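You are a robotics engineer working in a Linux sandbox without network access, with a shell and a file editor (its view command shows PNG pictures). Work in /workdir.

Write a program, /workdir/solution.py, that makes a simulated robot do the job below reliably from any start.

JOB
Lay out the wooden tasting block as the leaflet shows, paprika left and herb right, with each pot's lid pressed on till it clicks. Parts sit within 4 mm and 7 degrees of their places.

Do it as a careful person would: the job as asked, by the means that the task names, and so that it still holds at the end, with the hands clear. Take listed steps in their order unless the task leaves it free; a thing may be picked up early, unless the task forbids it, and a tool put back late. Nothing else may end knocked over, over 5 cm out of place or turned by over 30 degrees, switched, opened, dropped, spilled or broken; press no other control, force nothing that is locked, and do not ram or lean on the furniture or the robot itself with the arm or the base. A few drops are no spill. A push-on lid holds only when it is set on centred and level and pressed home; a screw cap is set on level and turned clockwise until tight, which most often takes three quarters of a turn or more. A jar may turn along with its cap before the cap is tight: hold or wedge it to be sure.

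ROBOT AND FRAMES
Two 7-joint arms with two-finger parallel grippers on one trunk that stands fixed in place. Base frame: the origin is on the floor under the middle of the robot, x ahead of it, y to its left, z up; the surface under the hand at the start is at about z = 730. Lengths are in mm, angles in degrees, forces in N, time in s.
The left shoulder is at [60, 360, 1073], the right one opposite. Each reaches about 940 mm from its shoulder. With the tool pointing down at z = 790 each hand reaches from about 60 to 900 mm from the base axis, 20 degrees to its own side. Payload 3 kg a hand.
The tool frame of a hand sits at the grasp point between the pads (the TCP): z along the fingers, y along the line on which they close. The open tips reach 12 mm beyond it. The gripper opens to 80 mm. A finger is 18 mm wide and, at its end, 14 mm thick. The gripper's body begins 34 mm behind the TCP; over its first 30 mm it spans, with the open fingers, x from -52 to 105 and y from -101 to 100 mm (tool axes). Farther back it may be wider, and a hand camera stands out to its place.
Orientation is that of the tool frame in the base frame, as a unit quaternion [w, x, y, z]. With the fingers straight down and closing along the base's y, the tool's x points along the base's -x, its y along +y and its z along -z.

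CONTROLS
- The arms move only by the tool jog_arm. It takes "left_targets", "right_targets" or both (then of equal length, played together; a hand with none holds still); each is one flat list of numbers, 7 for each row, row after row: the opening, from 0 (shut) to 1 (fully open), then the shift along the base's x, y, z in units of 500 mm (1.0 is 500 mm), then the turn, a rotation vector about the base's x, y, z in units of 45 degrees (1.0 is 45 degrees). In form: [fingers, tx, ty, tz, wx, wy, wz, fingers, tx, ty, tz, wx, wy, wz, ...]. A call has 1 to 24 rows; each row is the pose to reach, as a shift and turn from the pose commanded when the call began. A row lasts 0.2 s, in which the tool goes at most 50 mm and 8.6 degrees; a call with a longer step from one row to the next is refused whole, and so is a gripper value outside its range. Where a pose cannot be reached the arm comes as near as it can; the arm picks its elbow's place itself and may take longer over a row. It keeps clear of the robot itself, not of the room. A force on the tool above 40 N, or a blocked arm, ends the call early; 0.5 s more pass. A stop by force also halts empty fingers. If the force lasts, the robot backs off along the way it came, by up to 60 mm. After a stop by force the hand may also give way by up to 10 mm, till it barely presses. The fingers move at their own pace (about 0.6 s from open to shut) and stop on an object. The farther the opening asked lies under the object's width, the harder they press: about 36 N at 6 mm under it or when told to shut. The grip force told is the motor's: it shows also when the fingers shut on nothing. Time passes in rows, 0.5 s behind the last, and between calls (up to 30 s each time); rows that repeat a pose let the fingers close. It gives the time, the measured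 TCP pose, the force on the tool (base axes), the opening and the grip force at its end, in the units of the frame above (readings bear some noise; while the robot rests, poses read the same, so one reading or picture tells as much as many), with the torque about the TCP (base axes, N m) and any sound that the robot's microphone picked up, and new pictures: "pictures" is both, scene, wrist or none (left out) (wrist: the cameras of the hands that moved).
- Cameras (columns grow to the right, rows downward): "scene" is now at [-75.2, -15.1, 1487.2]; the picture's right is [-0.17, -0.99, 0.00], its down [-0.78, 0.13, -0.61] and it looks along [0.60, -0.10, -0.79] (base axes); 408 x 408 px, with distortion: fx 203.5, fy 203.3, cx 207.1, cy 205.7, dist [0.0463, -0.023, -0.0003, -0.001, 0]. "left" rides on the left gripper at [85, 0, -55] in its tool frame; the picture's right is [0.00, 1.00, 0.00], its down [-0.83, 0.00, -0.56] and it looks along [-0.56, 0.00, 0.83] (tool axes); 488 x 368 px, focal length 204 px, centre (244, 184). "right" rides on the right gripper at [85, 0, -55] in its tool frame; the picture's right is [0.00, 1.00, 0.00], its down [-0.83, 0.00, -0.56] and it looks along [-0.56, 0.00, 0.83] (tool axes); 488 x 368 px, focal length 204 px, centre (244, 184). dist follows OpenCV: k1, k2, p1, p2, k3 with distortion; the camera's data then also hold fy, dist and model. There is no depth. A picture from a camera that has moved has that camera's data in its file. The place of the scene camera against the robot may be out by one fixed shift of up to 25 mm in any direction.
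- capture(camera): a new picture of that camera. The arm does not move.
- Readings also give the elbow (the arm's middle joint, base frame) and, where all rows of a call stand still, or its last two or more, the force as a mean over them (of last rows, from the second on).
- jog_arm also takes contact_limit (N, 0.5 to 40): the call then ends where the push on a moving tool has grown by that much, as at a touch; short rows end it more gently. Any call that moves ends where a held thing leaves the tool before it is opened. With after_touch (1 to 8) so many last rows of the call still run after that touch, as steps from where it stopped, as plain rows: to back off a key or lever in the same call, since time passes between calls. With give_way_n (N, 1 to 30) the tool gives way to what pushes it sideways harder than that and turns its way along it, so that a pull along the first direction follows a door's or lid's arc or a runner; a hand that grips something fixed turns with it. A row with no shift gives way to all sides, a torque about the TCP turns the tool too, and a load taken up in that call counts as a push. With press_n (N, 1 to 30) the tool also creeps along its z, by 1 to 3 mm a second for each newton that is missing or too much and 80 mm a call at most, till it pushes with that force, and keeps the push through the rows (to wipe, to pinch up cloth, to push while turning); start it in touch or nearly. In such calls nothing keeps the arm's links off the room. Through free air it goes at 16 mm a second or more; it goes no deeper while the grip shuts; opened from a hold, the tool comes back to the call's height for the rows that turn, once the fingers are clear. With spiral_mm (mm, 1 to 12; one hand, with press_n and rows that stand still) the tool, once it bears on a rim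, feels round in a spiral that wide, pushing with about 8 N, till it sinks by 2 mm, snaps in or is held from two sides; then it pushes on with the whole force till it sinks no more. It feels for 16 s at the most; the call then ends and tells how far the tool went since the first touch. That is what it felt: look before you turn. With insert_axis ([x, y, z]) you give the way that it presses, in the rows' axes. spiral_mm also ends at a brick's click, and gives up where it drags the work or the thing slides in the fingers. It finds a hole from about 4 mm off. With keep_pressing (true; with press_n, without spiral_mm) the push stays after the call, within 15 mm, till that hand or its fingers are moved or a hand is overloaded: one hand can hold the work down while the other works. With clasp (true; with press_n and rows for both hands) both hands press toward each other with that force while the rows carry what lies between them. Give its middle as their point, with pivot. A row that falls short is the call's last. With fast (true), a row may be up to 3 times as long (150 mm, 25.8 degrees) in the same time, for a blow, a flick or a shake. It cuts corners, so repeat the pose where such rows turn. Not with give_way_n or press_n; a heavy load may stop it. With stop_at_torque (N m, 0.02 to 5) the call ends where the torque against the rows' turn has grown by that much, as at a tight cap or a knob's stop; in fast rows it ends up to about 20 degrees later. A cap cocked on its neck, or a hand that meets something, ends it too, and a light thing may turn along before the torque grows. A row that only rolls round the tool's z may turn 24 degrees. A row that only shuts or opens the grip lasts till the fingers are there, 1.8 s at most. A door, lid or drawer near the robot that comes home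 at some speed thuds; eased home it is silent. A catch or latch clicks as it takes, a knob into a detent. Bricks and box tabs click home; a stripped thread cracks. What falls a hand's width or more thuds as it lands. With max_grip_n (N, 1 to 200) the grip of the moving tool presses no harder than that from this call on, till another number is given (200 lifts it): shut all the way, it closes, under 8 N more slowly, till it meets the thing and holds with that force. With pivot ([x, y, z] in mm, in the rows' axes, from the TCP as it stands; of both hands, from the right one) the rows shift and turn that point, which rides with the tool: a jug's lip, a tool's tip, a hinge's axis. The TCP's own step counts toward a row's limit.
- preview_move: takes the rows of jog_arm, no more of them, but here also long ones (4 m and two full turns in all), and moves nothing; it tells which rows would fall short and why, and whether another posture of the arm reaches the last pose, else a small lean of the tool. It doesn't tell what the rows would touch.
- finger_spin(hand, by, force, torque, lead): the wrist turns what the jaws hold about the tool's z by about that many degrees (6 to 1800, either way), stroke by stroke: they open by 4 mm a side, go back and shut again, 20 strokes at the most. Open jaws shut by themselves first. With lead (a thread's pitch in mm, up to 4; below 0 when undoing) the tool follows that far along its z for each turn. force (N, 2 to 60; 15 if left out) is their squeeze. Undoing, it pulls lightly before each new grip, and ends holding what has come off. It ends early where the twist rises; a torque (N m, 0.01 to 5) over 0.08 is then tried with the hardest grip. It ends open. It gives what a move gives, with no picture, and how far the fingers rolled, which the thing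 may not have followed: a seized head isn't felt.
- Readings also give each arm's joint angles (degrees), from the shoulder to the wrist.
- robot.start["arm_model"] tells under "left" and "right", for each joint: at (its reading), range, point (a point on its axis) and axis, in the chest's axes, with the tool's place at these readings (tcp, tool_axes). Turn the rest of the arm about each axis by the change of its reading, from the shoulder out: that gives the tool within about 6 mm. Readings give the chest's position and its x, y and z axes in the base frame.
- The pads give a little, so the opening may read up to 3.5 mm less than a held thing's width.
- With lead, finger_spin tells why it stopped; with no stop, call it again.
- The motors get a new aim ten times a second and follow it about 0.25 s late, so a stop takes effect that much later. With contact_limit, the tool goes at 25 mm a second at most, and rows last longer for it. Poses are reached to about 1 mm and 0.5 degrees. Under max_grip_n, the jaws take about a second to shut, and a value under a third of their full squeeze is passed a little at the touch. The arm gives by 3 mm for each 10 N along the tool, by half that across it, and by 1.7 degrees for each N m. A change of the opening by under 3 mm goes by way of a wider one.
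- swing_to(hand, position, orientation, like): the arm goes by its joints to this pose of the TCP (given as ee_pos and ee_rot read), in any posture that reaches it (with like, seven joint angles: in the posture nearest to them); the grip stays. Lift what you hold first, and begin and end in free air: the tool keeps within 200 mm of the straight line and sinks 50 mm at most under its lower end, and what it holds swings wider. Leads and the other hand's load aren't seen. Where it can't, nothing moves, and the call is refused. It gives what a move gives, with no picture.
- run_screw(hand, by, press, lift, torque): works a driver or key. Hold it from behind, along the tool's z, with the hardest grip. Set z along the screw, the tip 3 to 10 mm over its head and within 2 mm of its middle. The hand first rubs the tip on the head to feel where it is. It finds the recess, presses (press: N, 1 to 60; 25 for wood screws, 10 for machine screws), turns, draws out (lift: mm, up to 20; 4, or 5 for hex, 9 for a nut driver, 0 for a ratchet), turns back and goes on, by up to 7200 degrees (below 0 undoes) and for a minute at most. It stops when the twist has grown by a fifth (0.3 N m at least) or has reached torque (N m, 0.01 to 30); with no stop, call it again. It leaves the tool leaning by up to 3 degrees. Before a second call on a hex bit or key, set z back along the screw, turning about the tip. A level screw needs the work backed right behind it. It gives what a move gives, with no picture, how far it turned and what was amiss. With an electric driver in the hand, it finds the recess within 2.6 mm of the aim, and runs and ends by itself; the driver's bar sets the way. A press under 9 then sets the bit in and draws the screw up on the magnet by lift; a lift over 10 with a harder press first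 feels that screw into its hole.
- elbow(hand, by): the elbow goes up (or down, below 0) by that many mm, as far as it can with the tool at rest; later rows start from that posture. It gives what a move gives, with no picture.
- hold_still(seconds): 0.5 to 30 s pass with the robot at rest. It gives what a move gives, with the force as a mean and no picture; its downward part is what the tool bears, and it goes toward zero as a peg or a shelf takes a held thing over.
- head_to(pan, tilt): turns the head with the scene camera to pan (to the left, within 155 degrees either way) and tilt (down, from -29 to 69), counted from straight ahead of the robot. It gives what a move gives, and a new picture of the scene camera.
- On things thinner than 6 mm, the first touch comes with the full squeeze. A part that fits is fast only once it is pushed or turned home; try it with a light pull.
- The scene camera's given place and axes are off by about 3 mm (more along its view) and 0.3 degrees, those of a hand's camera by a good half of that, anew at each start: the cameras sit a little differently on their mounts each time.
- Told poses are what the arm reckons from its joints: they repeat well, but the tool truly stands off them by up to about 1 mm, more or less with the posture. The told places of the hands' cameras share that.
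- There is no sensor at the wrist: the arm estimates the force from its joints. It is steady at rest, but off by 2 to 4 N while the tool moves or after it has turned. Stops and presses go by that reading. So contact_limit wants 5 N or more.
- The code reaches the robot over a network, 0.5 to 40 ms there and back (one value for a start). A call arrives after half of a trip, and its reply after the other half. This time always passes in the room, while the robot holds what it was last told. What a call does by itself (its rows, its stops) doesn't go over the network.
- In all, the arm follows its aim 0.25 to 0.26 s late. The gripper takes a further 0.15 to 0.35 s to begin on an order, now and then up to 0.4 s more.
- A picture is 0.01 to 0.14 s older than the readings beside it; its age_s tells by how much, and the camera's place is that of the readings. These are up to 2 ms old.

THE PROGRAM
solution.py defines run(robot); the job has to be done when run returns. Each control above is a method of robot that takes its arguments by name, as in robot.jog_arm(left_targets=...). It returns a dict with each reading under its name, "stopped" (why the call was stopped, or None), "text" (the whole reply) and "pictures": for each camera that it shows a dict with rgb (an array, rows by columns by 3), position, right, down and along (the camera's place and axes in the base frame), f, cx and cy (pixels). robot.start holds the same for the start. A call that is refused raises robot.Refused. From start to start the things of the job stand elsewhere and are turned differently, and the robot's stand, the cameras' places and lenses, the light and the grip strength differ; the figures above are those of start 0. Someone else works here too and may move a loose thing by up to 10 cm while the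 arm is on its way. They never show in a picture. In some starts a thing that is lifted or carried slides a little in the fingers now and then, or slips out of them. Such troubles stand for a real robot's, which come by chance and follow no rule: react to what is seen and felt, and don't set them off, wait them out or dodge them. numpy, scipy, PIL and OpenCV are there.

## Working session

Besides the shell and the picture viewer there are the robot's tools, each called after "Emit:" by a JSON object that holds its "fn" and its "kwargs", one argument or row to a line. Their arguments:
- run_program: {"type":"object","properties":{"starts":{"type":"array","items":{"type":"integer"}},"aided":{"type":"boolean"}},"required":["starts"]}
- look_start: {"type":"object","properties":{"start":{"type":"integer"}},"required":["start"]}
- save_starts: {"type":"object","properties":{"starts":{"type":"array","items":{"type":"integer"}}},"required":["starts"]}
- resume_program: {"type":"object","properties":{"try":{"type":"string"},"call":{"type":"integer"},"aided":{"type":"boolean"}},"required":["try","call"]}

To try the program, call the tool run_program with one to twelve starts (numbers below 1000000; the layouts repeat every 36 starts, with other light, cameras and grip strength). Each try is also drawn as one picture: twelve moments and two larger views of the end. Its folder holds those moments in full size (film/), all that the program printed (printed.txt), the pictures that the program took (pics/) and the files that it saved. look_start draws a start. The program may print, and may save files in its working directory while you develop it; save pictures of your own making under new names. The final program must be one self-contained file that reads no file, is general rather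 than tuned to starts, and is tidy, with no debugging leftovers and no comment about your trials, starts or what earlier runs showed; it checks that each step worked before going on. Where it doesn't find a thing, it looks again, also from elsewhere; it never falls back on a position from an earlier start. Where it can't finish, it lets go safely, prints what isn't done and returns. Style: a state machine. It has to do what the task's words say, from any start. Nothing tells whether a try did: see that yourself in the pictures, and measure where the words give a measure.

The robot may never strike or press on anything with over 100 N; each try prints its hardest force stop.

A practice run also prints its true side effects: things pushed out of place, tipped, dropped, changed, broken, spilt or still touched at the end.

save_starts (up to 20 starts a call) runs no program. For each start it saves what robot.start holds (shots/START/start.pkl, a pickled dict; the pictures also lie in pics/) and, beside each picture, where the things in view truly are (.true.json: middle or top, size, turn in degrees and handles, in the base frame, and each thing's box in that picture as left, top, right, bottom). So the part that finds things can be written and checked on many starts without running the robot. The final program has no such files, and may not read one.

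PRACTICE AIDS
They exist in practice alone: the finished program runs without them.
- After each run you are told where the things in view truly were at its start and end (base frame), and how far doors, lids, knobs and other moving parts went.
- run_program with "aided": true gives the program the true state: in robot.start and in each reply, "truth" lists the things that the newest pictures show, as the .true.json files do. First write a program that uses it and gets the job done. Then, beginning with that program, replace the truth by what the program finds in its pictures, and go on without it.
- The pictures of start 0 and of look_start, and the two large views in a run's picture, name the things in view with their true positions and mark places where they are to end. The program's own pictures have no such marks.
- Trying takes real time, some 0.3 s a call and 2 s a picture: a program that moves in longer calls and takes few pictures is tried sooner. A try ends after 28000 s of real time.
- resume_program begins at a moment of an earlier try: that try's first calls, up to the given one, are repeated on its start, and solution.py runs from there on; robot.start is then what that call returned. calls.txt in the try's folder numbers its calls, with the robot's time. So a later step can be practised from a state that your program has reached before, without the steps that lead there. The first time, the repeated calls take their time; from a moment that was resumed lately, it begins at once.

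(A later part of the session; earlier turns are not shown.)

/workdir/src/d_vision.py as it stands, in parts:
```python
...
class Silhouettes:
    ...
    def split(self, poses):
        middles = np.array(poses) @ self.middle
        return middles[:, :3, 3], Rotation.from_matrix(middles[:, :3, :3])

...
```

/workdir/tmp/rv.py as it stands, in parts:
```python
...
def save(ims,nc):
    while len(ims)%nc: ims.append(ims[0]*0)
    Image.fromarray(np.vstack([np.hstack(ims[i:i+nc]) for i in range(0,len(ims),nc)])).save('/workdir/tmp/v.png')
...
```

Emit:
{"fn": "run_program", "kwargs": {
  "starts": [290,291,292,293,294,295,296,298,299,300,301,302]
}}

```text
start 290: the program ran to its end; ended at 656 s after 455 calls; force stops 0; side effects: none; picture: runs/043_start290/film.png
truly, at the start (base frame, mm): tasting block middle [705.0, -110.0, 752.0], turned -90.0 degrees; paprika cracker middle [675.0, -293.0, 777.0], turned -90.0 degrees; paprika cracker middle [675.0, 179.0, 777.0], turned -90.0 degrees; paprika cracker middle [675.0, -349.0, 777.0], turned -90.0 degrees; paprika dip pot middle [861.0, 53.0, 759.0], turned 28.0 degrees; tasting spoon middle [657.0, 73.0, 785.0], turned -90.0 degrees; paprika sign middle [693.0, -394.0, 776.0], turned -90.0 degrees; herb cracker middle [675.0, 207.0, 777.0], turned -90.0 degrees; herb cracker middle [675.0, -321.0, 777.0], turned -90.0 degrees; herb cracker middle [675.0, 151.0, 777.0], turned -90.0 degrees; herb dip pot middle [798.0, -292.0, 759.0], turned 47.0 degrees; tasting spoon middle [657.0, -427.0, 785.0], turned -90.0 degrees; herb sign middle [693.0, 106.0, 776.0], turned -90.0 degrees; orange pot lid middle [868.0, -347.0, 746.0], turned 90.0 degrees; green pot lid middle [779.0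, 199.0, 746.0], turned 50.0 degrees; slotted holder middle [675.0, 140.0, 750.0], turned -90.0 degrees
truly, at the end (base frame, mm): tasting block middle [705.0, -110.0, 752.0], turned -90.0 degrees; paprika cracker middle [739.0, -89.0, 779.0], turned -90.0 degrees; paprika cracker middle [740.0, -36.0, 779.0], turned -90.0 degrees; paprika cracker middle [740.0, -63.0, 779.0], turned -90.0 degrees; paprika dip pot middle [668.0, -66.0, 765.0], turned -2.0 degrees; tasting spoon middle [667.0, -5.0, 787.0], turned -90.0 degrees; paprika sign middle [741.0, -2.0, 778.0], turned -90.0 degrees; herb cracker middle [741.0, -185.0, 779.0], turned -90.0 degrees; herb cracker middle [741.0, -130.0, 780.0], turned -90.0 degrees; herb cracker middle [740.0, -158.0, 779.0], turned -90.0 degrees; herb dip pot middle [668.0, -155.0, 765.0], turned -119.0 degrees; tasting spoon middle [667.0, -214.0, 787.0], turned -90.0 degrees; herb sign middle [741.0, -218.0, 778.0], turned -90.0 degrees; orange pot lid middle [668.0, -66.0, 783.0], turned 115.0 degrees; green pot lid middle [668.0, -155.0, 783.0], turned 53.0 degrees; slotted holder middle [675.0, -360.0, 750.0], turned -90.0 degrees
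Done: every part is in its place, and both lids clicked.

start 291: the program ran to its end; ended at 580 s after 421 calls; force stops 0; side effects: none; picture: runs/043_start291/film.png
truly, at the start (base frame, mm): tasting block middle [562.0, -146.0, 752.0], turned 17.0 degrees; paprika cracker middle [565.0, -329.0, 777.0], turned -90.0 degrees; paprika cracker middle [569.0, 143.0, 777.0], turned -90.0 degrees; paprika cracker middle [565.0, -385.0, 777.0], turned -90.0 degrees; paprika dip pot middle [743.0, 38.0, 759.0], turned -103.0 degrees; tasting spoon middle [550.0, 37.0, 785.0], turned -90.0 degrees; paprika sign middle [583.0, -430.0, 776.0], turned -90.0 degrees; herb cracker middle [569.0, 171.0, 777.0], turned -90.0 degrees; herb cracker middle [565.0, -357.0, 777.0], turned -90.0 degrees; herb cracker middle [569.0, 115.0, 777.0], turned -90.0 degrees; herb dip pot middle [662.0, -328.0, 759.0], turned -117.0 degrees; tasting spoon middle [546.0, -462.0, 785.0], turned -90.0 degrees; herb sign middle [586.0, 70.0, 776.0], turned -90.0 degrees; orange pot lid middle [776.0, -461.0, 746.0], turned -165.0 degrees; green pot lid middle [769.0, 158.0, 746.0], turned 97.0 degrees; slotted holder middle [565.0, -396.0, 750.0], turned -90.0 degrees
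truly, at the end (base frame, mm): tasting block middle [562.0, -146.0, 752.0], turned 17.0 degrees; paprika cracker middle [529.0, -119.0, 779.0], turned 18.0 degrees; paprika cracker middle [480.0, -135.0, 779.0], turned 18.0 degrees; paprika cracker middle [505.0, -127.0, 779.0], turned 18.0 degrees; paprika dip pot middle [530.0, -196.0, 765.0], turned -143.0 degrees; tasting spoon middle [474.0, -213.0, 787.0], turned 18.0 degrees; paprika sign middle [448.0, -145.0, 778.0], turned 17.0 degrees; herb cracker middle [571.0, -106.0, 779.0], turned 18.0 degrees; herb cracker middle [596.0, -97.0, 779.0], turned 17.0 degrees; herb cracker middle [621.0, -90.0, 779.0], turned 17.0 degrees; herb dip pot middle [615.0, -169.0, 765.0], turned -176.0 degrees; tasting spoon middle [672.0, -152.0, 787.0], turned 18.0 degrees; orange pot lid middle [530.0, -196.0, 783.0], turned -69.0 degrees; green pot lid middle [615.0, -169.0, 783.0], turned 54.0 degrees; slotted holder middle [565.0, -396.0, 750.0], turned -90.0 degrees; red cloth middle [640.0, -664.0, 735.0], its own corners [[775.0, -593.0, 731.0], [768.0, -739.0, 731.0], [517.0, -764.0, 731.0], [510.0, -628.0, 731.0]], 56% lying open
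Done: every part is in its place, and both lids clicked.

start 292: the program ran to its end; ended at 574 s after 415 calls; force stops 0; side effects: none; picture: runs/043_start292/film.png
truly, at the start (base frame, mm): tasting block middle [655.0, -210.0, 752.0], turned -90.0 degrees; paprika cracker middle [625.0, -393.0, 777.0], turned -90.0 degrees; paprika cracker middle [625.0, 79.0, 777.0], turned -90.0 degrees; paprika cracker middle [625.0, -449.0, 777.0], turned -90.0 degrees; paprika dip pot middle [765.0, -34.0, 759.0], turned -134.0 degrees; tasting spoon middle [607.0, -27.0, 785.0], turned -90.0 degrees; paprika sign middle [643.0, -494.0, 776.0], turned -90.0 degrees; herb cracker middle [625.0, 107.0, 777.0], turned -90.0 degrees; herb cracker middle [625.0, -421.0, 777.0], turned -90.0 degrees; herb cracker middle [625.0, 51.0, 777.0], turned -90.0 degrees; herb dip pot middle [788.0, -294.0, 759.0], turned -127.0 degrees; tasting spoon middle [607.0, -527.0, 785.0], turned -90.0 degrees; herb sign middle [643.0, 6.0, 776.0], turned -90.0 degrees; orange pot lid middle [762.0, -474.0, 746.0], turned 152.0 degrees; green pot lid middle [794.0, 71.0, 746.0], turned 104.0 degrees; slotted holder middle [625.0, -460.0, 750.0], turned -90.0 degrees
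truly, at the end (base frame, mm): tasting block middle [655.0, -210.0, 752.0], turned -90.0 degrees; paprika cracker middle [690.0, -187.0, 779.0], turned -90.0 degrees; paprika cracker middle [690.0, -135.0, 779.0], turned -90.0 degrees; paprika cracker middle [690.0, -161.0, 779.0], turned -90.0 degrees; paprika dip pot middle [617.0, -164.0, 765.0], turned -104.0 degrees; tasting spoon middle [617.0, -105.0, 787.0], turned -90.0 degrees; paprika sign middle [690.0, -102.0, 778.0], turned -90.0 degrees; herb cracker middle [690.0, -231.0, 779.0], turned -90.0 degrees; herb cracker middle [690.0, -257.0, 779.0], turned -90.0 degrees; herb cracker middle [689.0, -283.0, 779.0], turned -90.0 degrees; herb dip pot middle [618.0, -254.0, 765.0], turned -137.0 degrees; tasting spoon middle [617.0, -314.0, 787.0], turned -90.0 degrees; herb sign middle [690.0, -318.0, 778.0], turned -90.0 degrees; orange pot lid middle [617.0, -164.0, 783.0], turned 165.0 degrees; green pot lid middle [618.0, -254.0, 783.0], turned 107.0 degrees; slotted holder middle [625.0, -460.0, 750.0], turned -90.0 degrees
Done: every part is in its place, and both lids clicked.

start 293: the program ran to its end; ended at 674 s after 467 calls; force stops 0; side effects: none; picture: runs/043_start293/film.png
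truly, at the start (base frame, mm): tasting block middle [646.0, -106.0, 752.0], turned -6.0 degrees; paprika cracker middle [645.0, -311.0, 777.0], turned -93.0 degrees; paprika cracker middle [669.0, 160.0, 777.0], turned -93.0 degrees; paprika cracker middle [642.0, -367.0, 777.0], turned -93.0 degrees; paprika dip pot middle [823.0, 35.0, 759.0], turned 125.0 degrees; tasting spoon middle [645.0, 56.0, 785.0], turned -93.0 degrees; paprika sign middle [658.0, -413.0, 776.0], turned -93.0 degrees; herb cracker middle [670.0, 188.0, 777.0], turned -93.0 degrees; herb cracker middle [644.0, -339.0, 777.0], turned -93.0 degrees; herb cracker middle [667.0, 133.0, 777.0], turned -93.0 degrees; herb dip pot middle [821.0, -302.0, 759.0], turned 107.0 degrees; tasting spoon middle [620.0, -444.0, 785.0], turned -93.0 degrees; herb sign middle [683.0, 87.0, 776.0], turned -93.0 degrees; orange pot lid middle [830.0, -438.0, 746.0], turned 132.0 degrees; green pot lid middle [854.0, 122.0, 746.0], turned -23.0 degrees; slotted holder middle [667.0, 122.0, 750.0], turned -93.0 degrees
truly, at the end (base frame, mm): tasting block middle [647.0, -106.0, 752.0], turned -6.0 degrees; paprika cracker middle [629.0, -68.0, 779.0], turned -6.0 degrees; paprika cracker middle [577.0, -64.0, 779.0], turned -7.0 degrees; paprika cracker middle [603.0, -66.0, 779.0], turned -7.0 degrees; paprika dip pot middle [599.0, -139.0, 765.0], turned -133.0 degrees; tasting spoon middle [748.0, -154.0, 787.0], turned -6.0 degrees; paprika sign middle [544.0, -59.0, 778.0], turned -6.0 degrees; herb cracker middle [673.0, -74.0, 779.0], turned -7.0 degrees; herb cracker middle [698.0, -77.0, 779.0], turned -7.0 degrees; herb cracker middle [724.0, -80.0, 779.0], turned -7.0 degrees; herb dip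 pot middle [686.0, -148.0, 765.0], turned -177.0 degrees; herb sign middle [758.0, -83.0, 778.0], turned -6.0 degrees; orange pot lid middle [599.0, -139.0, 783.0], turned -155.0 degrees; green pot lid middle [686.0, -148.0, 783.0], turned 1.0 degrees; slotted holder middle [642.0, -378.0, 750.0], turned -93.0 degrees; red cloth middle [739.0, -614.0, 735.0], its own corners [[874.0, -544.0, 731.0], [867.0, -689.0, 731.0], [617.0, -715.0, 731.0], [609.0, -578.0, 731.0]], 56% lying open
Done: every part is in its place, and both lids clicked.

start 294: the program ran to its end; ended at 704 s after 491 calls; force stops 0; side effects: none; picture: runs/043_start294/film.png
truly, at the start (base frame, mm): tasting block middle [571.0, -116.0, 752.0], turned 170.0 degrees; paprika cracker middle [625.0, -343.0, 777.0], turned -90.0 degrees; paprika cracker middle [625.0, 129.0, 777.0], turned -90.0 degrees; paprika cracker middle [625.0, -399.0, 777.0], turned -90.0 degrees; paprika dip pot middle [772.0, -75.0, 759.0], turned -171.0 degrees; tasting spoon middle [607.0, 23.0, 785.0], turned -90.0 degrees; paprika sign middle [643.0, -444.0, 776.0], turned -90.0 degrees; herb cracker middle [625.0, 157.0, 777.0], turned -90.0 degrees; herb cracker middle [625.0, -371.0, 777.0], turned -90.0 degrees; herb cracker middle [625.0, 101.0, 777.0], turned -90.0 degrees; herb dip pot middle [774.0, -300.0, 759.0], turned 108.0 degrees; tasting spoon middle [607.0, -477.0, 785.0], turned -90.0 degrees; herb sign middle [643.0, 56.0, 776.0], turned -90.0 degrees; orange pot lid middle [819.0, -385.0, 746.0], turned 8.0 degrees; green pot lid middle [772.0, 37.0, 746.0], turned 177.0 degrees; slotted holder middle [625.0, 90.0, 750.0], turned -90.0 degrees
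truly, at the end (base frame, mm): tasting block middle [571.0, -116.0, 752.0], turned 169.0 degrees; paprika cracker middle [613.0, -158.0, 779.0], turned 169.0 degrees; paprika cracker middle [587.0, -154.0, 779.0], turned 169.0 degrees; paprika cracker middle [638.0, -162.0, 779.0], turned 169.0 degrees; paprika dip pot middle [623.0, -88.0, 765.0], turned -122.0 degrees; tasting spoon middle [681.0, -98.0, 787.0], turned 169.0 degrees; paprika sign middle [671.0, -169.0, 778.0], turned 169.0 degrees; herb cracker middle [543.0, -145.0, 779.0], turned 170.0 degrees; herb cracker middle [516.0, -140.0, 780.0], turned 169.0 degrees; herb cracker middle [493.0, -136.0, 779.0], turned 169.0 degrees; herb dip pot middle [535.0, -71.0, 765.0], turned 180.0 degrees; orange pot lid middle [623.0, -88.0, 783.0], turned 66.0 degrees; green pot lid middle [535.0, -71.0, 783.0], turned 114.0 degrees; slotted holder middle [625.0, -410.0, 750.0], turned -90.0 degrees; red cloth middle [690.0, -664.0, 735.0], its own corners [[825.0, -593.0, 731.0], [818.0, -739.0, 731.0], [567.0, -764.0, 731.0], [560.0, -628.0, 731.0]], 56% lying open; cream cloth middle [707.0, 350.0, 739.0], its own corners [[584.0, 255.0, 731.0], [591.0, 406.0, 731.0], [829.0, 451.0, 731.0], [828.0, 290.0, 731.0]], 43% lying open
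CARRY: the right arm was stopped: stopped (right hand): the held thing left the tool; the commanded pose is now the measured one
Done: every part is in its place, and both lids clicked.

start 295: the program ran to its end; ended at 644 s after 467 calls; force stops 0; side effects: none; picture: runs/043_start295/film.png
truly, at the start (base frame, mm): tasting block middle [541.0, -112.0, 752.0], turned 72.0 degrees; paprika cracker middle [558.0, -298.0, 777.0], turned -92.0 degrees; paprika cracker middle [571.0, 174.0, 777.0], turned -92.0 degrees; paprika cracker middle [557.0, -354.0, 777.0], turned -92.0 degrees; paprika dip pot middle [714.0, 20.0, 759.0], turned -20.0 degrees; tasting spoon middle [550.0, 69.0, 785.0], turned -92.0 degrees; paprika sign middle [573.0, -399.0, 776.0], turned -92.0 degrees; herb cracker middle [572.0, 202.0, 777.0], turned -92.0 degrees; herb cracker middle [557.0, -326.0, 777.0], turned -92.0 degrees; herb cracker middle [570.0, 146.0, 777.0], turned -92.0 degrees; herb dip pot middle [689.0, -293.0, 759.0], turned -171.0 degrees; tasting spoon middle [536.0, -431.0, 785.0], turned -92.0 degrees; herb sign middle [587.0, 101.0, 776.0], turned -92.0 degrees; orange pot lid middle [700.0, -376.0, 746.0], turned 142.0 degrees; green pot lid middle [736.0, 214.0, 746.0], turned -39.0 degrees; slotted holder middle [570.0, 135.0, 750.0], turned -92.0 degrees
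truly, at the end (base frame, mm): tasting block middle [541.0, -112.0, 752.0], turned 72.0 degrees; paprika cracker middle [500.0, -122.0, 779.0], turned 72.0 degrees; paprika cracker middle [484.0, -171.0, 779.0], turned 72.0 degrees; paprika cracker middle [492.0, -147.0, 779.0], turned 72.0 degrees; paprika dip pot middle [564.0, -166.0, 765.0], turned -24.0 degrees; tasting spoon middle [547.0, -221.0, 787.0], turned 72.0 degrees; paprika sign middle [473.0, -204.0, 778.0], turned 72.0 degrees; herb cracker middle [514.0, -80.0, 779.0], turned 72.0 degrees; herb cracker middle [522.0, -56.0, 779.0], turned 72.0 degrees; herb cracker middle [530.0, -31.0, 779.0], turned 71.0 degrees; tasting spoon middle [609.0, -26.0, 787.0], turned 72.0 degrees; herb sign middle [542.0, 2.0, 778.0], turned 72.0 degrees; orange pot lid middle [564.0, -166.0, 783.0], turned 134.0 degrees; green pot lid middle [592.0, -82.0, 783.0], turned -52.0 degrees; slotted holder middle [556.0, -365.0, 750.0], turned -92.0 degrees; red cloth middle [640.0, -614.0, 735.0], its own corners [[775.0, -543.0, 731.0], [768.0, -689.0, 731.0], [517.0, -714.0, 731.0], [510.0, -578.0, 731.0]], 56% lying open
Done: every part is in its place, and both lids clicked.

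start 296: the program ran to its end; ended at 563 s after 410 calls; force stops 0; side effects: none; picture: runs/043_start296/film.png
truly, at the start (base frame, mm): tasting block middle [571.0, -159.0, 752.0], turned -61.0 degrees; paprika cracker middle [625.0, -343.0, 777.0], turned -90.0 degrees; paprika cracker middle [625.0, 129.0, 777.0], turned -90.0 degrees; paprika cracker middle [625.0, -399.0, 777.0], turned -90.0 degrees; paprika dip pot middle [792.0, 19.0, 759.0], turned -70.0 degrees; tasting spoon middle [607.0, 23.0, 785.0], turned -90.0 degrees; paprika sign middle [643.0, -444.0, 776.0], turned -90.0 degrees; herb cracker middle [625.0, 157.0, 777.0], turned -90.0 degrees; herb cracker middle [625.0, -371.0, 777.0], turned -90.0 degrees; herb cracker middle [625.0, 101.0, 777.0], turned -90.0 degrees; herb dip pot middle [799.0, -289.0, 759.0], turned -61.0 degrees; tasting spoon middle [607.0, -477.0, 785.0], turned -90.0 degrees; herb sign middle [643.0, 56.0, 776.0], turned -90.0 degrees; orange pot lid middle [807.0, -405.0, 746.0], turned -167.0 degrees; green pot lid middle [777.0, 163.0, 746.0], turned 51.0 degrees; slotted holder middle [625.0, 90.0, 750.0], turned -90.0 degrees
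truly, at the end (base frame, mm): tasting block middle [571.0, -159.0, 752.0], turned -61.0 degrees; paprika cracker middle [591.0, -123.0, 779.0], turned -61.0 degrees; paprika cracker middle [567.0, -77.0, 779.0], turned -61.0 degrees; paprika cracker middle [580.0, -101.0, 780.0], turned -61.0 degrees; paprika dip pot middle [516.0, -138.0, 765.0], turned -18.0 degrees; tasting spoon middle [489.0, -88.0, 787.0], turned -61.0 degrees; paprika sign middle [551.0, -47.0, 778.0], turned -61.0 degrees; herb cracker middle [611.0, -159.0, 779.0], turned -61.0 degrees; herb cracker middle [626.0, -184.0, 779.0], turned -61.0 degrees; herb cracker middle [637.0, -207.0, 779.0], turned -61.0 degrees; herb dip pot middle [561.0, -217.0, 765.0], turned -35.0 degrees; tasting spoon middle [588.0, -268.0, 787.0], turned -61.0 degrees; herb sign middle [655.0, -237.0, 778.0], turned -61.0 degrees; orange pot lid middle [516.0, -138.0, 783.0], turned -137.0 degrees; green pot lid middle [561.0, -217.0, 783.0], turned 93.0 degrees; slotted holder middle [625.0, -410.0, 750.0], turned -90.0 degrees
Done: every part is in its place, and both lids clicked.

start 298: the program ran to its end; ended at 934 s after 620 calls; force stops 0; side effects: none; picture: runs/043_start298/film.png
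truly, at the start (base frame, mm): tasting block middle [705.0, -87.0, 752.0], turned 16.0 degrees; paprika cracker middle [725.0, -293.0, 777.0], turned -90.0 degrees; paprika cracker middle [725.0, 179.0, 777.0], turned -90.0 degrees; paprika cracker middle [725.0, -349.0, 777.0], turned -90.0 degrees; paprika dip pot middle [895.0, 49.0, 759.0], turned 159.0 degrees; tasting spoon middle [707.0, 73.0, 785.0], turned -90.0 degrees; paprika sign middle [743.0, -394.0, 776.0], turned -90.0 degrees; herb cracker middle [725.0, 207.0, 777.0], turned -90.0 degrees; herb cracker middle [725.0, -321.0, 777.0], turned -90.0 degrees; herb cracker middle [725.0, 151.0, 777.0], turned -90.0 degrees; herb dip pot middle [905.0, -293.0, 759.0], turned -121.0 degrees; tasting spoon middle [707.0, -427.0, 785.0], turned -90.0 degrees; herb sign middle [743.0, 106.0, 776.0], turned -90.0 degrees; orange pot lid middle [904.0, -377.0, 746.0], turned 142.0 degrees; green pot lid middle [851.0, 218.0, 746.0], turned 113.0 degrees; slotted holder middle [725.0, 140.0, 750.0], turned -90.0 degrees
truly, at the end (base frame, mm): tasting block middle [705.0, -87.0, 752.0], turned 15.0 degrees; paprika cracker middle [676.0, -59.0, 779.0], turned 15.0 degrees; paprika cracker middle [625.0, -74.0, 779.0], turned 16.0 degrees; paprika cracker middle [649.0, -66.0, 779.0], turned 15.0 degrees; paprika dip pot middle [673.0, -134.0, 765.0], turned -65.0 degrees; tasting spoon middle [815.0, -95.0, 787.0], turned 16.0 degrees; paprika sign middle [592.0, -82.0, 778.0], turned 16.0 degrees; herb cracker middle [718.0, -49.0, 779.0], turned 16.0 degrees; herb cracker middle [743.0, -40.0, 779.0], turned 15.0 degrees; herb cracker middle [768.0, -34.0, 779.0], turned 16.0 degrees; herb dip pot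 middle [758.0, -111.0, 765.0], turned -31.0 degrees; tasting spoon middle [615.0, -151.0, 787.0], turned 15.0 degrees; herb sign middle [800.0, -25.0, 778.0], turned 16.0 degrees; orange pot lid middle [673.0, -134.0, 783.0], turned -152.0 degrees; green pot lid middle [758.0, -111.0, 783.0], turned 9.0 degrees; slotted holder middle [725.0, -360.0, 750.0], turned -90.0 degrees
Done: every part is in its place, and both lids clicked.

start 299: the program ran to its end; ended at 702 s after 481 calls; force stops 0; side effects: none; picture: runs/043_start299/film.png
truly, at the start (base frame, mm): tasting block middle [677.0, -67.0, 752.0], turned -87.0 degrees; paprika cracker middle [725.0, -243.0, 777.0], turned -90.0 degrees; paprika cracker middle [725.0, 229.0, 777.0], turned -90.0 degrees; paprika cracker middle [725.0, -299.0, 777.0], turned -90.0 degrees; paprika dip pot middle [928.0, 160.0, 759.0], turned -102.0 degrees; tasting spoon middle [707.0, 123.0, 785.0], turned -90.0 degrees; paprika sign middle [743.0, -344.0, 776.0], turned -90.0 degrees; herb cracker middle [725.0, 257.0, 777.0], turned -90.0 degrees; herb cracker middle [725.0, -271.0, 777.0], turned -90.0 degrees; herb cracker middle [725.0, 201.0, 777.0], turned -90.0 degrees; herb dip pot middle [912.0, -272.0, 759.0], turned 7.0 degrees; tasting spoon middle [707.0, -377.0, 785.0], turned -90.0 degrees; herb sign middle [743.0, 156.0, 776.0], turned -90.0 degrees; orange pot lid middle [900.0, -403.0, 746.0], turned 144.0 degrees; green pot lid middle [838.0, 251.0, 746.0], turned 61.0 degrees; slotted holder middle [725.0, -310.0, 750.0], turned -90.0 degrees
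truly, at the end (base frame, mm): tasting block middle [677.0, -67.0, 752.0], turned -87.0 degrees; paprika cracker middle [711.0, -44.0, 779.0], turned -87.0 degrees; paprika cracker middle [709.0, 8.0, 779.0], turned -87.0 degrees; paprika cracker middle [709.0, -18.0, 779.0], turned -88.0 degrees; paprika dip pot middle [636.0, -24.0, 765.0], turned -42.0 degrees; tasting spoon middle [634.0, 36.0, 787.0], turned -88.0 degrees; paprika sign middle [707.0, 42.0, 778.0], turned -87.0 degrees; herb cracker middle [714.0, -113.0, 779.0], turned -88.0 degrees; herb cracker middle [714.0, -88.0, 779.0], turned -87.0 degrees; herb cracker middle [715.0, -139.0, 779.0], turned -87.0 degrees; herb dip pot middle [642.0, -114.0, 765.0], turned 38.0 degrees; tasting spoon middle [643.0, -173.0, 787.0], turned -87.0 degrees; herb sign middle [716.0, -172.0, 778.0], turned -87.0 degrees; orange pot lid middle [636.0, -24.0, 783.0], turned 177.0 degrees; green pot lid middle [642.0, -114.0, 783.0], turned 60.0 degrees; slotted holder middle [725.0, -310.0, 750.0], turned -90.0 degrees
Done: every part is in its place, and both lids clicked.

start 300: the program ran to its end; ended at 661 s after 445 calls; force stops 0; side effects: none; picture: runs/043_start300/film.png
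truly, at the start (base frame, mm): tasting block middle [755.0, -110.0, 752.0], turned -90.0 degrees; paprika cracker middle [725.0, -293.0, 777.0], turned -90.0 degrees; paprika cracker middle [725.0, 179.0, 777.0], turned -90.0 degrees; paprika cracker middle [725.0, -349.0, 777.0], turned -90.0 degrees; paprika dip pot middle [878.0, 56.0, 759.0], turned -140.0 degrees; tasting spoon middle [707.0, 73.0, 785.0], turned -90.0 degrees; paprika sign middle [743.0, -394.0, 776.0], turned -90.0 degrees; herb cracker middle [725.0, 207.0, 777.0], turned -90.0 degrees; herb cracker middle [725.0, -321.0, 777.0], turned -90.0 degrees; herb cracker middle [725.0, 151.0, 777.0], turned -90.0 degrees; herb dip pot middle [894.0, -247.0, 759.0], turned 11.0 degrees; tasting spoon middle [707.0, -427.0, 785.0], turned -90.0 degrees; herb sign middle [743.0, 106.0, 776.0], turned -90.0 degrees; orange pot lid middle [909.0, -400.0, 746.0], turned 25.0 degrees; green pot lid middle [832.0, 160.0, 746.0], turned -49.0 degrees; slotted holder middle [725.0, 140.0, 750.0], turned -90.0 degrees
truly, at the end (base frame, mm): tasting block middle [755.0, -110.0, 752.0], turned -90.0 degrees; paprika cracker middle [790.0, -88.0, 779.0], turned -90.0 degrees; paprika cracker middle [789.0, -35.0, 779.0], turned -90.0 degrees; paprika cracker middle [790.0, -63.0, 779.0], turned -90.0 degrees; paprika dip pot middle [717.0, -64.0, 765.0], turned -115.0 degrees; tasting spoon middle [718.0, -6.0, 787.0], turned -90.0 degrees; paprika sign middle [789.0, -2.0, 778.0], turned -90.0 degrees; herb cracker middle [790.0, -184.0, 779.0], turned -90.0 degrees; herb cracker middle [791.0, -132.0, 779.0], turned -90.0 degrees; herb cracker middle [789.0, -158.0, 779.0], turned -90.0 degrees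; herb dip pot middle [716.0, -154.0, 765.0], turned 6.0 degrees; tasting spoon middle [716.0, -214.0, 787.0], turned -89.0 degrees; herb sign middle [790.0, -217.0, 778.0], turned -90.0 degrees; orange pot lid middle [717.0, -64.0, 783.0], turned 53.0 degrees; green pot lid middle [716.0, -154.0, 783.0], turned -13.0 degrees; slotted holder middle [725.0, -360.0, 750.0], turned -90.0 degrees
Done: every part is in its place, and both lids clicked.

start 301: the program ran to its end; ended at 721 s after 526 calls; force stops 0; side effects: none; picture: runs/043_start301/film.png
truly, at the start (base frame, mm): tasting block middle [564.0, -125.0, 752.0], turned 144.0 degrees; paprika cracker middle [576.0, -299.0, 777.0], turned -90.0 degrees; paprika cracker middle [576.0, 173.0, 777.0], turned -90.0 degrees; paprika cracker middle [577.0, -355.0, 777.0], turned -90.0 degrees; paprika dip pot middle [691.0, 153.0, 759.0], turned -168.0 degrees; tasting spoon middle [558.0, 67.0, 785.0], turned -90.0 degrees; paprika sign middle [595.0, -400.0, 776.0], turned -90.0 degrees; herb cracker middle [576.0, 201.0, 777.0], turned -90.0 degrees; herb cracker middle [576.0, -327.0, 777.0], turned -90.0 degrees; herb cracker middle [576.0, 145.0, 777.0], turned -90.0 degrees; herb dip pot middle [778.0, -274.0, 759.0], turned -133.0 degrees; tasting spoon middle [559.0, -433.0, 785.0], turned -90.0 degrees; herb sign middle [594.0, 100.0, 776.0], turned -90.0 degrees; orange pot lid middle [675.0, -435.0, 746.0], turned -22.0 degrees; green pot lid middle [799.0, 171.0, 746.0], turned -21.0 degrees; slotted holder middle [577.0, -366.0, 750.0], turned -90.0 degrees
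truly, at the end (base frame, mm): tasting block middle [565.0, -125.0, 752.0], turned 144.0 degrees; paprika cracker middle [584.0, -181.0, 779.0], turned 144.0 degrees; paprika cracker middle [562.0, -166.0, 779.0], turned 144.0 degrees; paprika cracker middle [605.0, -196.0, 779.0], turned 144.0 degrees; paprika dip pot middle [624.0, -121.0, 765.0], turned -116.0 degrees; tasting spoon middle [671.0, -154.0, 787.0], turned 144.0 degrees; paprika sign middle [631.0, -216.0, 778.0], turned 144.0 degrees; herb cracker middle [526.0, -139.0, 779.0], turned 144.0 degrees; herb cracker middle [485.0, -108.0, 779.0], turned 144.0 degrees; herb cracker middle [505.0, -124.0, 779.0], turned 144.0 degrees; herb dip pot middle [552.0, -67.0, 765.0], turned -96.0 degrees; herb sign middle [457.0, -89.0, 778.0], turned 144.0 degrees; orange pot lid middle [624.0, -121.0, 783.0], turned 53.0 degrees; green pot lid middle [552.0, -67.0, 783.0], turned -110.0 degrees; slotted holder middle [577.0, -366.0, 750.0], turned -90.0 degrees; red cloth middle [640.0, -614.0, 735.0], its own corners [[775.0, -543.0, 731.0], [768.0, -689.0, 731.0], [517.0, -714.0, 731.0], [510.0, -578.0, 731.0]], 56% lying open
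Done: every part is in its place, and both lids clicked.

start 302: the program ran to its end; ended at 652 s after 442 calls; force stops 0; side effects: none; picture: runs/043_start302/film.png
truly, at the start (base frame, mm): tasting block middle [718.0, -84.0, 752.0], turned -175.0 degrees; paprika cracker middle [675.0, -293.0, 777.0], turned -90.0 degrees; paprika cracker middle [675.0, 179.0, 777.0], turned -90.0 degrees; paprika cracker middle [675.0, -349.0, 777.0], turned -90.0 degrees; paprika dip pot middle [883.0, 48.0, 759.0], turned -62.0 degrees; tasting spoon middle [657.0, 73.0, 785.0], turned -90.0 degrees; paprika sign middle [693.0, -394.0, 776.0], turned -90.0 degrees; herb cracker middle [675.0, 207.0, 777.0], turned -90.0 degrees; herb cracker middle [675.0, -321.0, 777.0], turned -90.0 degrees; herb cracker middle [675.0, 151.0, 777.0], turned -90.0 degrees; herb dip pot middle [800.0, -350.0, 759.0], turned -23.0 degrees; tasting spoon middle [657.0, -427.0, 785.0], turned -90.0 degrees; herb sign middle [693.0, 106.0, 776.0], turned -90.0 degrees; orange pot lid middle [821.0, -459.0, 746.0], turned -113.0 degrees; green pot lid middle [808.0, 203.0, 746.0], turned 39.0 degrees; slotted holder middle [675.0, 140.0, 750.0], turned -90.0 degrees
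truly, at the end (base frame, mm): tasting block middle [718.0, -84.0, 752.0], turned -175.0 degrees; paprika cracker middle [742.0, -118.0, 779.0], turned -175.0 degrees; paprika cracker middle [794.0, -113.0, 779.0], turned -175.0 degrees; paprika cracker middle [768.0, -115.0, 779.0], turned -175.0 degrees; paprika dip pot middle [760.0, -43.0, 765.0], turned 171.0 degrees; tasting spoon middle [818.0, -37.0, 787.0], turned -175.0 degrees; paprika sign middle [828.0, -109.0, 778.0], turned -175.0 degrees; herb cracker middle [673.0, -121.0, 779.0], turned -175.0 degrees; herb cracker middle [699.0, -121.0, 779.0], turned -175.0 degrees; herb cracker middle [648.0, -124.0, 779.0], turned -175.0 degrees; herb dip pot middle [671.0, -50.0, 765.0], turned 59.0 degrees; tasting spoon middle [610.0, -54.0, 787.0], turned -175.0 degrees; herb sign middle [613.0, -128.0, 778.0], turned -175.0 degrees; orange pot lid middle [760.0, -43.0, 783.0], turned -34.0 degrees; green pot lid middle [671.0, -50.0, 783.0], turned -18.0 degrees; slotted holder middle [675.0, -360.0, 750.0], turned -90.0 degrees
Done: every part is in its place, and both lids clicked.
```

```bash
cd /workdir; cmp solution.py tmp/final_v1.py && echo same; ls runs/043_start294 runs/043_start294/film; cat tmp/endv.py; cd tmp; python3 endv.py 043_start291 043_start293 043_start294 043_start301
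```

```text
same
runs/043_start294:
calls.txt
film
film.png
pics
printed.txt
solution.py

runs/043_start294/film:
00_0s.png
01_24s.png
02_62s.png
03_92s.png
04_131s.png
05_166s.png
06_232s.png
07_293s.png
08_404s.png
09_502s.png
10_653s.png
11_704s.png
from rv import *
ims=[]
for s in sys.argv[1:]:
    P=load(s)[-2]; im=np.ascontiguousarray(P['rgb'][::-1,::-1]); P=load(s)[-1]; im2=np.ascontiguousarray(P['rgb'][::-1,::-1])
    for x in (im,im2): cv2.putText(x,f"{s} {P['tag']}",(5,15),0,0.5,(255,255,0),1); ims.append(cv2.resize(x,None,fx=.75,fy=.75,interpolation=cv2.INTER_AREA))
save(ims,4)Traceback (most recent call last):
  File "/workdir/tmp/endv.py", line 4, in <module>
    P=load(s)[-2]; im=np.ascontiguousarray(P['rgb'][::-1,::-1]); P=load(s)[-1]; im2=np.ascontiguousarray(P['rgb'][::-1,::-1])
      ~~~~^^^
  File "/workdir/tmp/rv.py", line 8, in load
    def load(s): return pickle.load(open(sorted(glob.glob(f'/workdir/runs/*_start{s}/log.pkl' if '_' not in str(s) else f'/workdir/runs/{s}/log.pkl'))[-1],'rb'))
                                         ~~~~~~~~~~~~~~~~~~~~~~~~~~~~~~~~~~~~~~~~~~~~~~~~~~~~~~~~~~~~~~~~~~~~~~~~~~~~~~~~~~~~~~~~~~~~~~~~~~~~~~~~~~~~~^^^^
IndexError: list index out of range
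```

View /workdir/tmp/v.png

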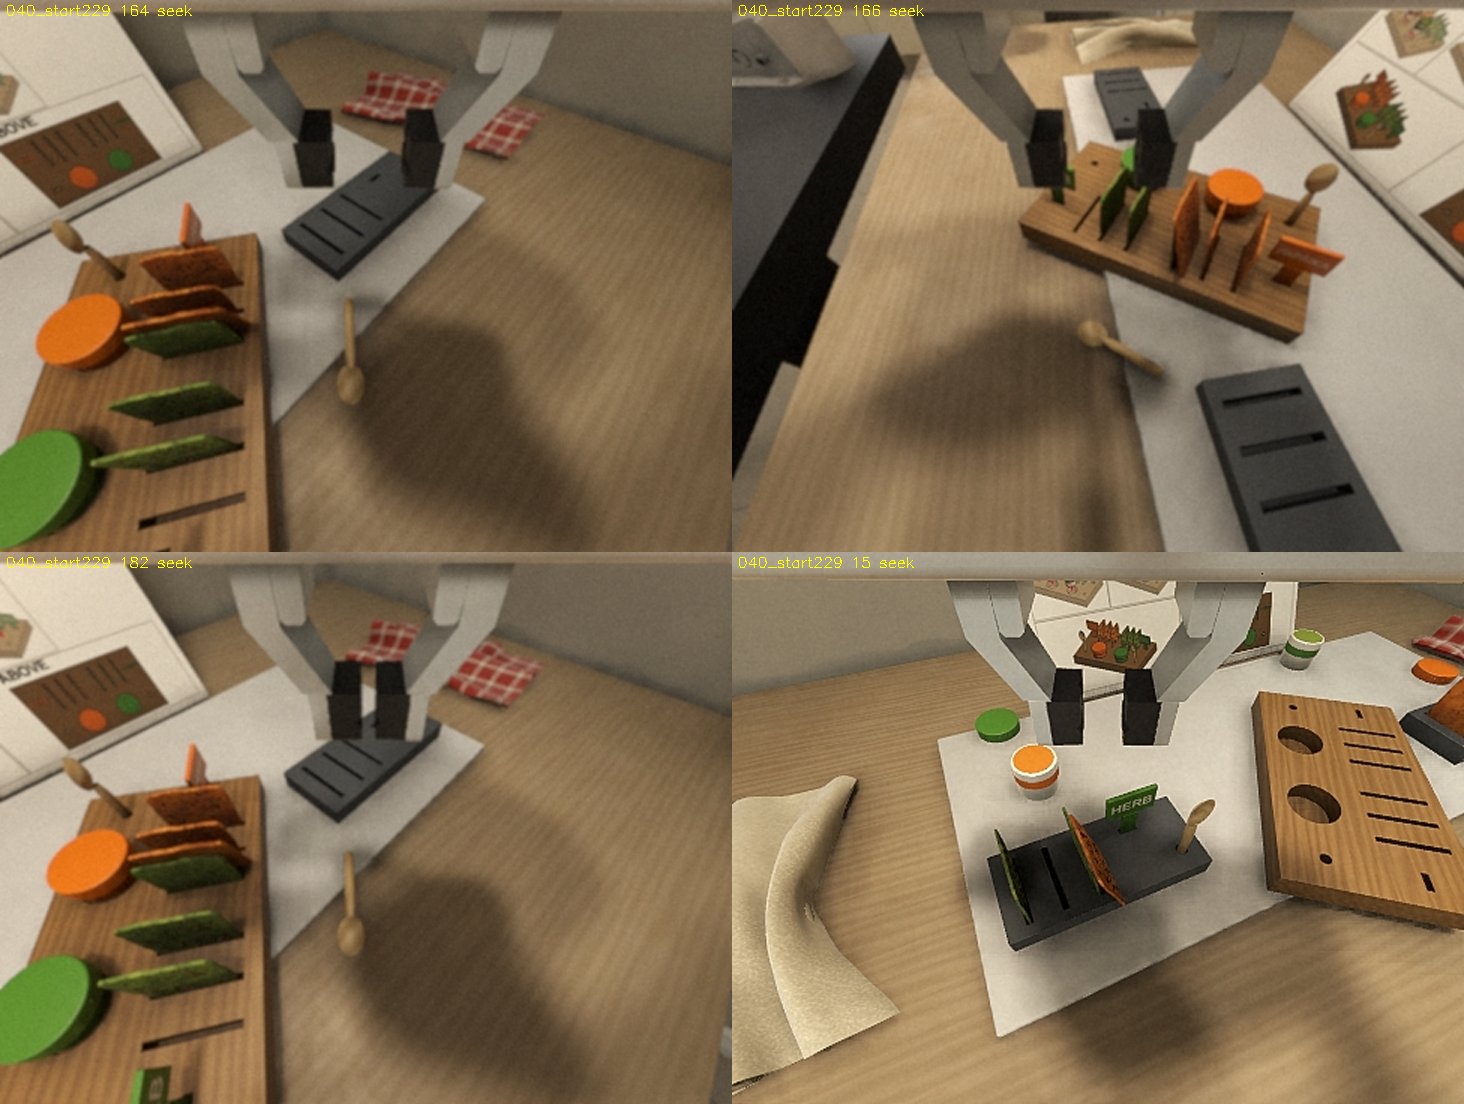

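```bash
cd /workdir; ls; ls runs | tail -15; ls runs/043_start291 runs/043_start291/film; ls runs/043_start291/pics | tail -8; cmp solution.py tmp/final_v1.py && echo same
```

```text
pics
runs
shots
solution.py
src
start0
tmp
040_start229
041_start229
042_start217
043_start290
043_start291
043_start292
043_start293
043_start294
043_start295
043_start296
043_start298
043_start299
043_start300
043_start301
043_start302
runs/043_start291:
calls.txt
film
film.png
pics
printed.txt
solution.py

runs/043_start291/film:
00_0s.png
01_26s.png
02_52s.png
03_87s.png
04_114s.png
05_149s.png
06_198s.png
07_250s.png
08_312s.png
09_388s.png
10_483s.png
11_580s.png
453_right.json
453_right.png
456_right.json
456_right.png
459_right.json
459_right.png
462_right.json
462_right.png
same
```

```bash
cd /workdir; python3 -c "
from PIL import Image
for s in (291,293,294,301):
    im=Image.open(f'runs/043_start{s}/film.png'); print(s,im.size)
"; for s in 291 293 294 301; do echo == $s; tail -25 runs/043_start$s/printed.txt; done
```

```text
291 (1280, 1000)
293 (1280, 1000)
294 (1280, 1000)
301 (1280, 1000)
== 291
Done: every part is in its place, and both lids clicked.
== 293
Done: every part is in its place, and both lids clicked.
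== 294
CARRY: the right arm was stopped: stopped (right hand): the held thing left the tool; the commanded pose is now the measured one
Done: every part is in its place, and both lids clicked.
== 301
Done: every part is in its place, and both lids clicked.
```

View /workdir/runs/043_start291/film.png

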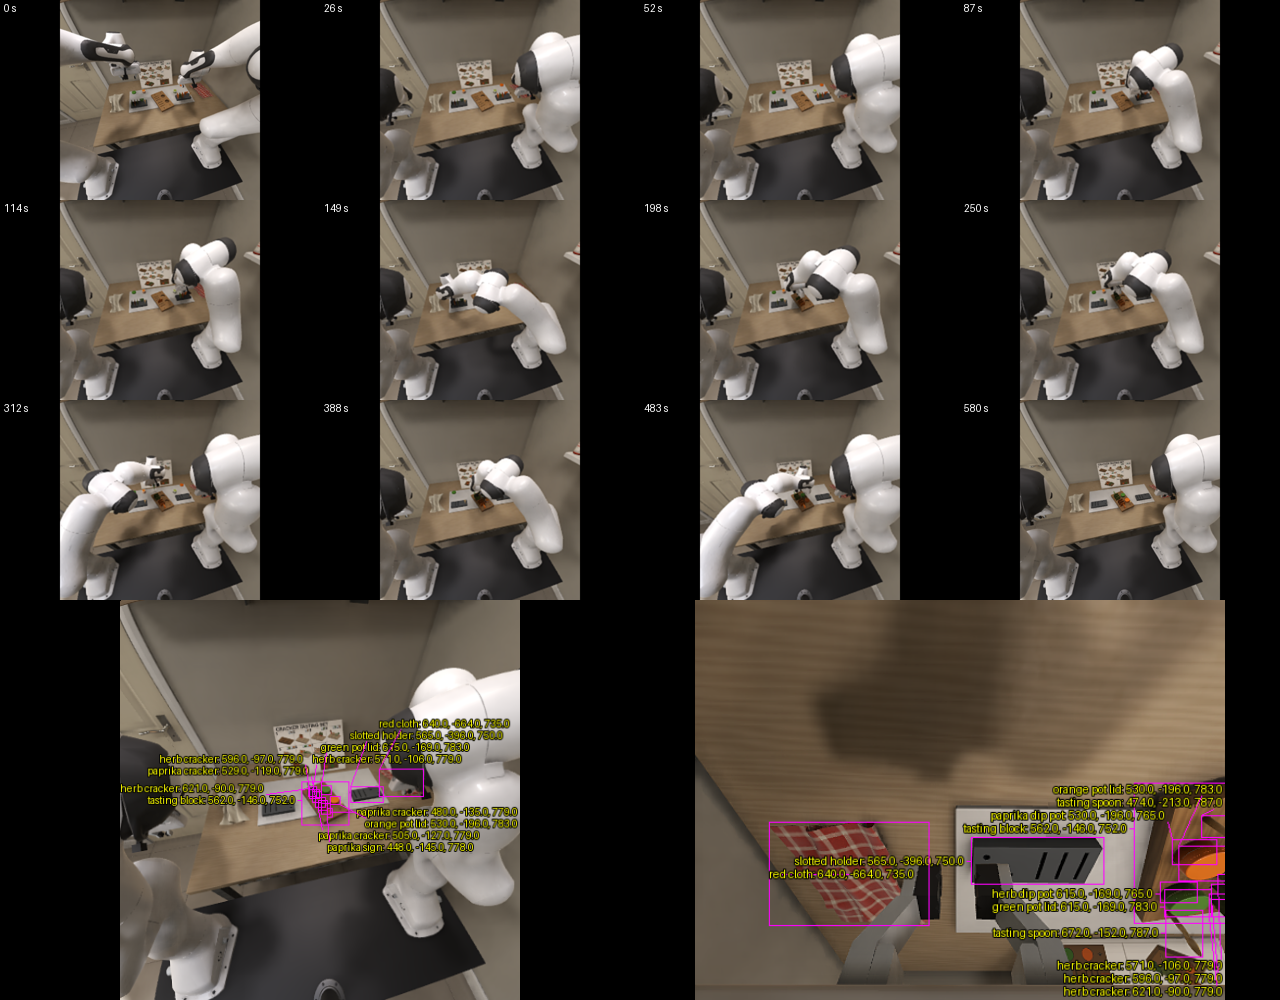

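```bash
cd /workdir; cat > tmp/lastv.py <<'E'
import sys,glob,re
from PIL import Image, ImageDraw
run=sys.argv[1]; starts=sys.argv[2].split(','); n=int(sys.argv[3])
W=Image.new('RGB',(488*n,368*len(starts)))
for i,s in enumerate(starts):
    fs=sorted(glob.glob(f'runs/{run}_start{s}/pics/*.png'),key=lambda f:int(re.findall(r'/(\d+)_[a-z]+\.png',f)[0]))
    fs=[f for f in fs if 'scene' not in f][-n:]
    for j,f in enumerate(fs):
        im=Image.open(f).convert('RGB').rotate(180)
        ImageDraw.Draw(im).text((4,4),s+' '+f.split('/')[-1],fill=(255,255,0))
        W.paste(im,(488*j,368*i))
W.save('tmp/lastv.png')
E
python3 tmp/lastv.py 043 291,293,294,301 4; tail -14 runs/043_start291/calls.txt | cut -c1-150
```

```text
408 567.7 s hold_still
409 567.7 s capture
410 570.0 s swing_to
411 571.1 s hold_still
412 571.1 s capture
413 572.0 s swing_to
414 573.0 s hold_still
415 573.0 s capture
416 574.3 s swing_to
417 575.3 s hold_still
418 575.3 s capture
419 577.9 s swing_to
420 579.1 s swing_to
421 580.1 s hold_still
```

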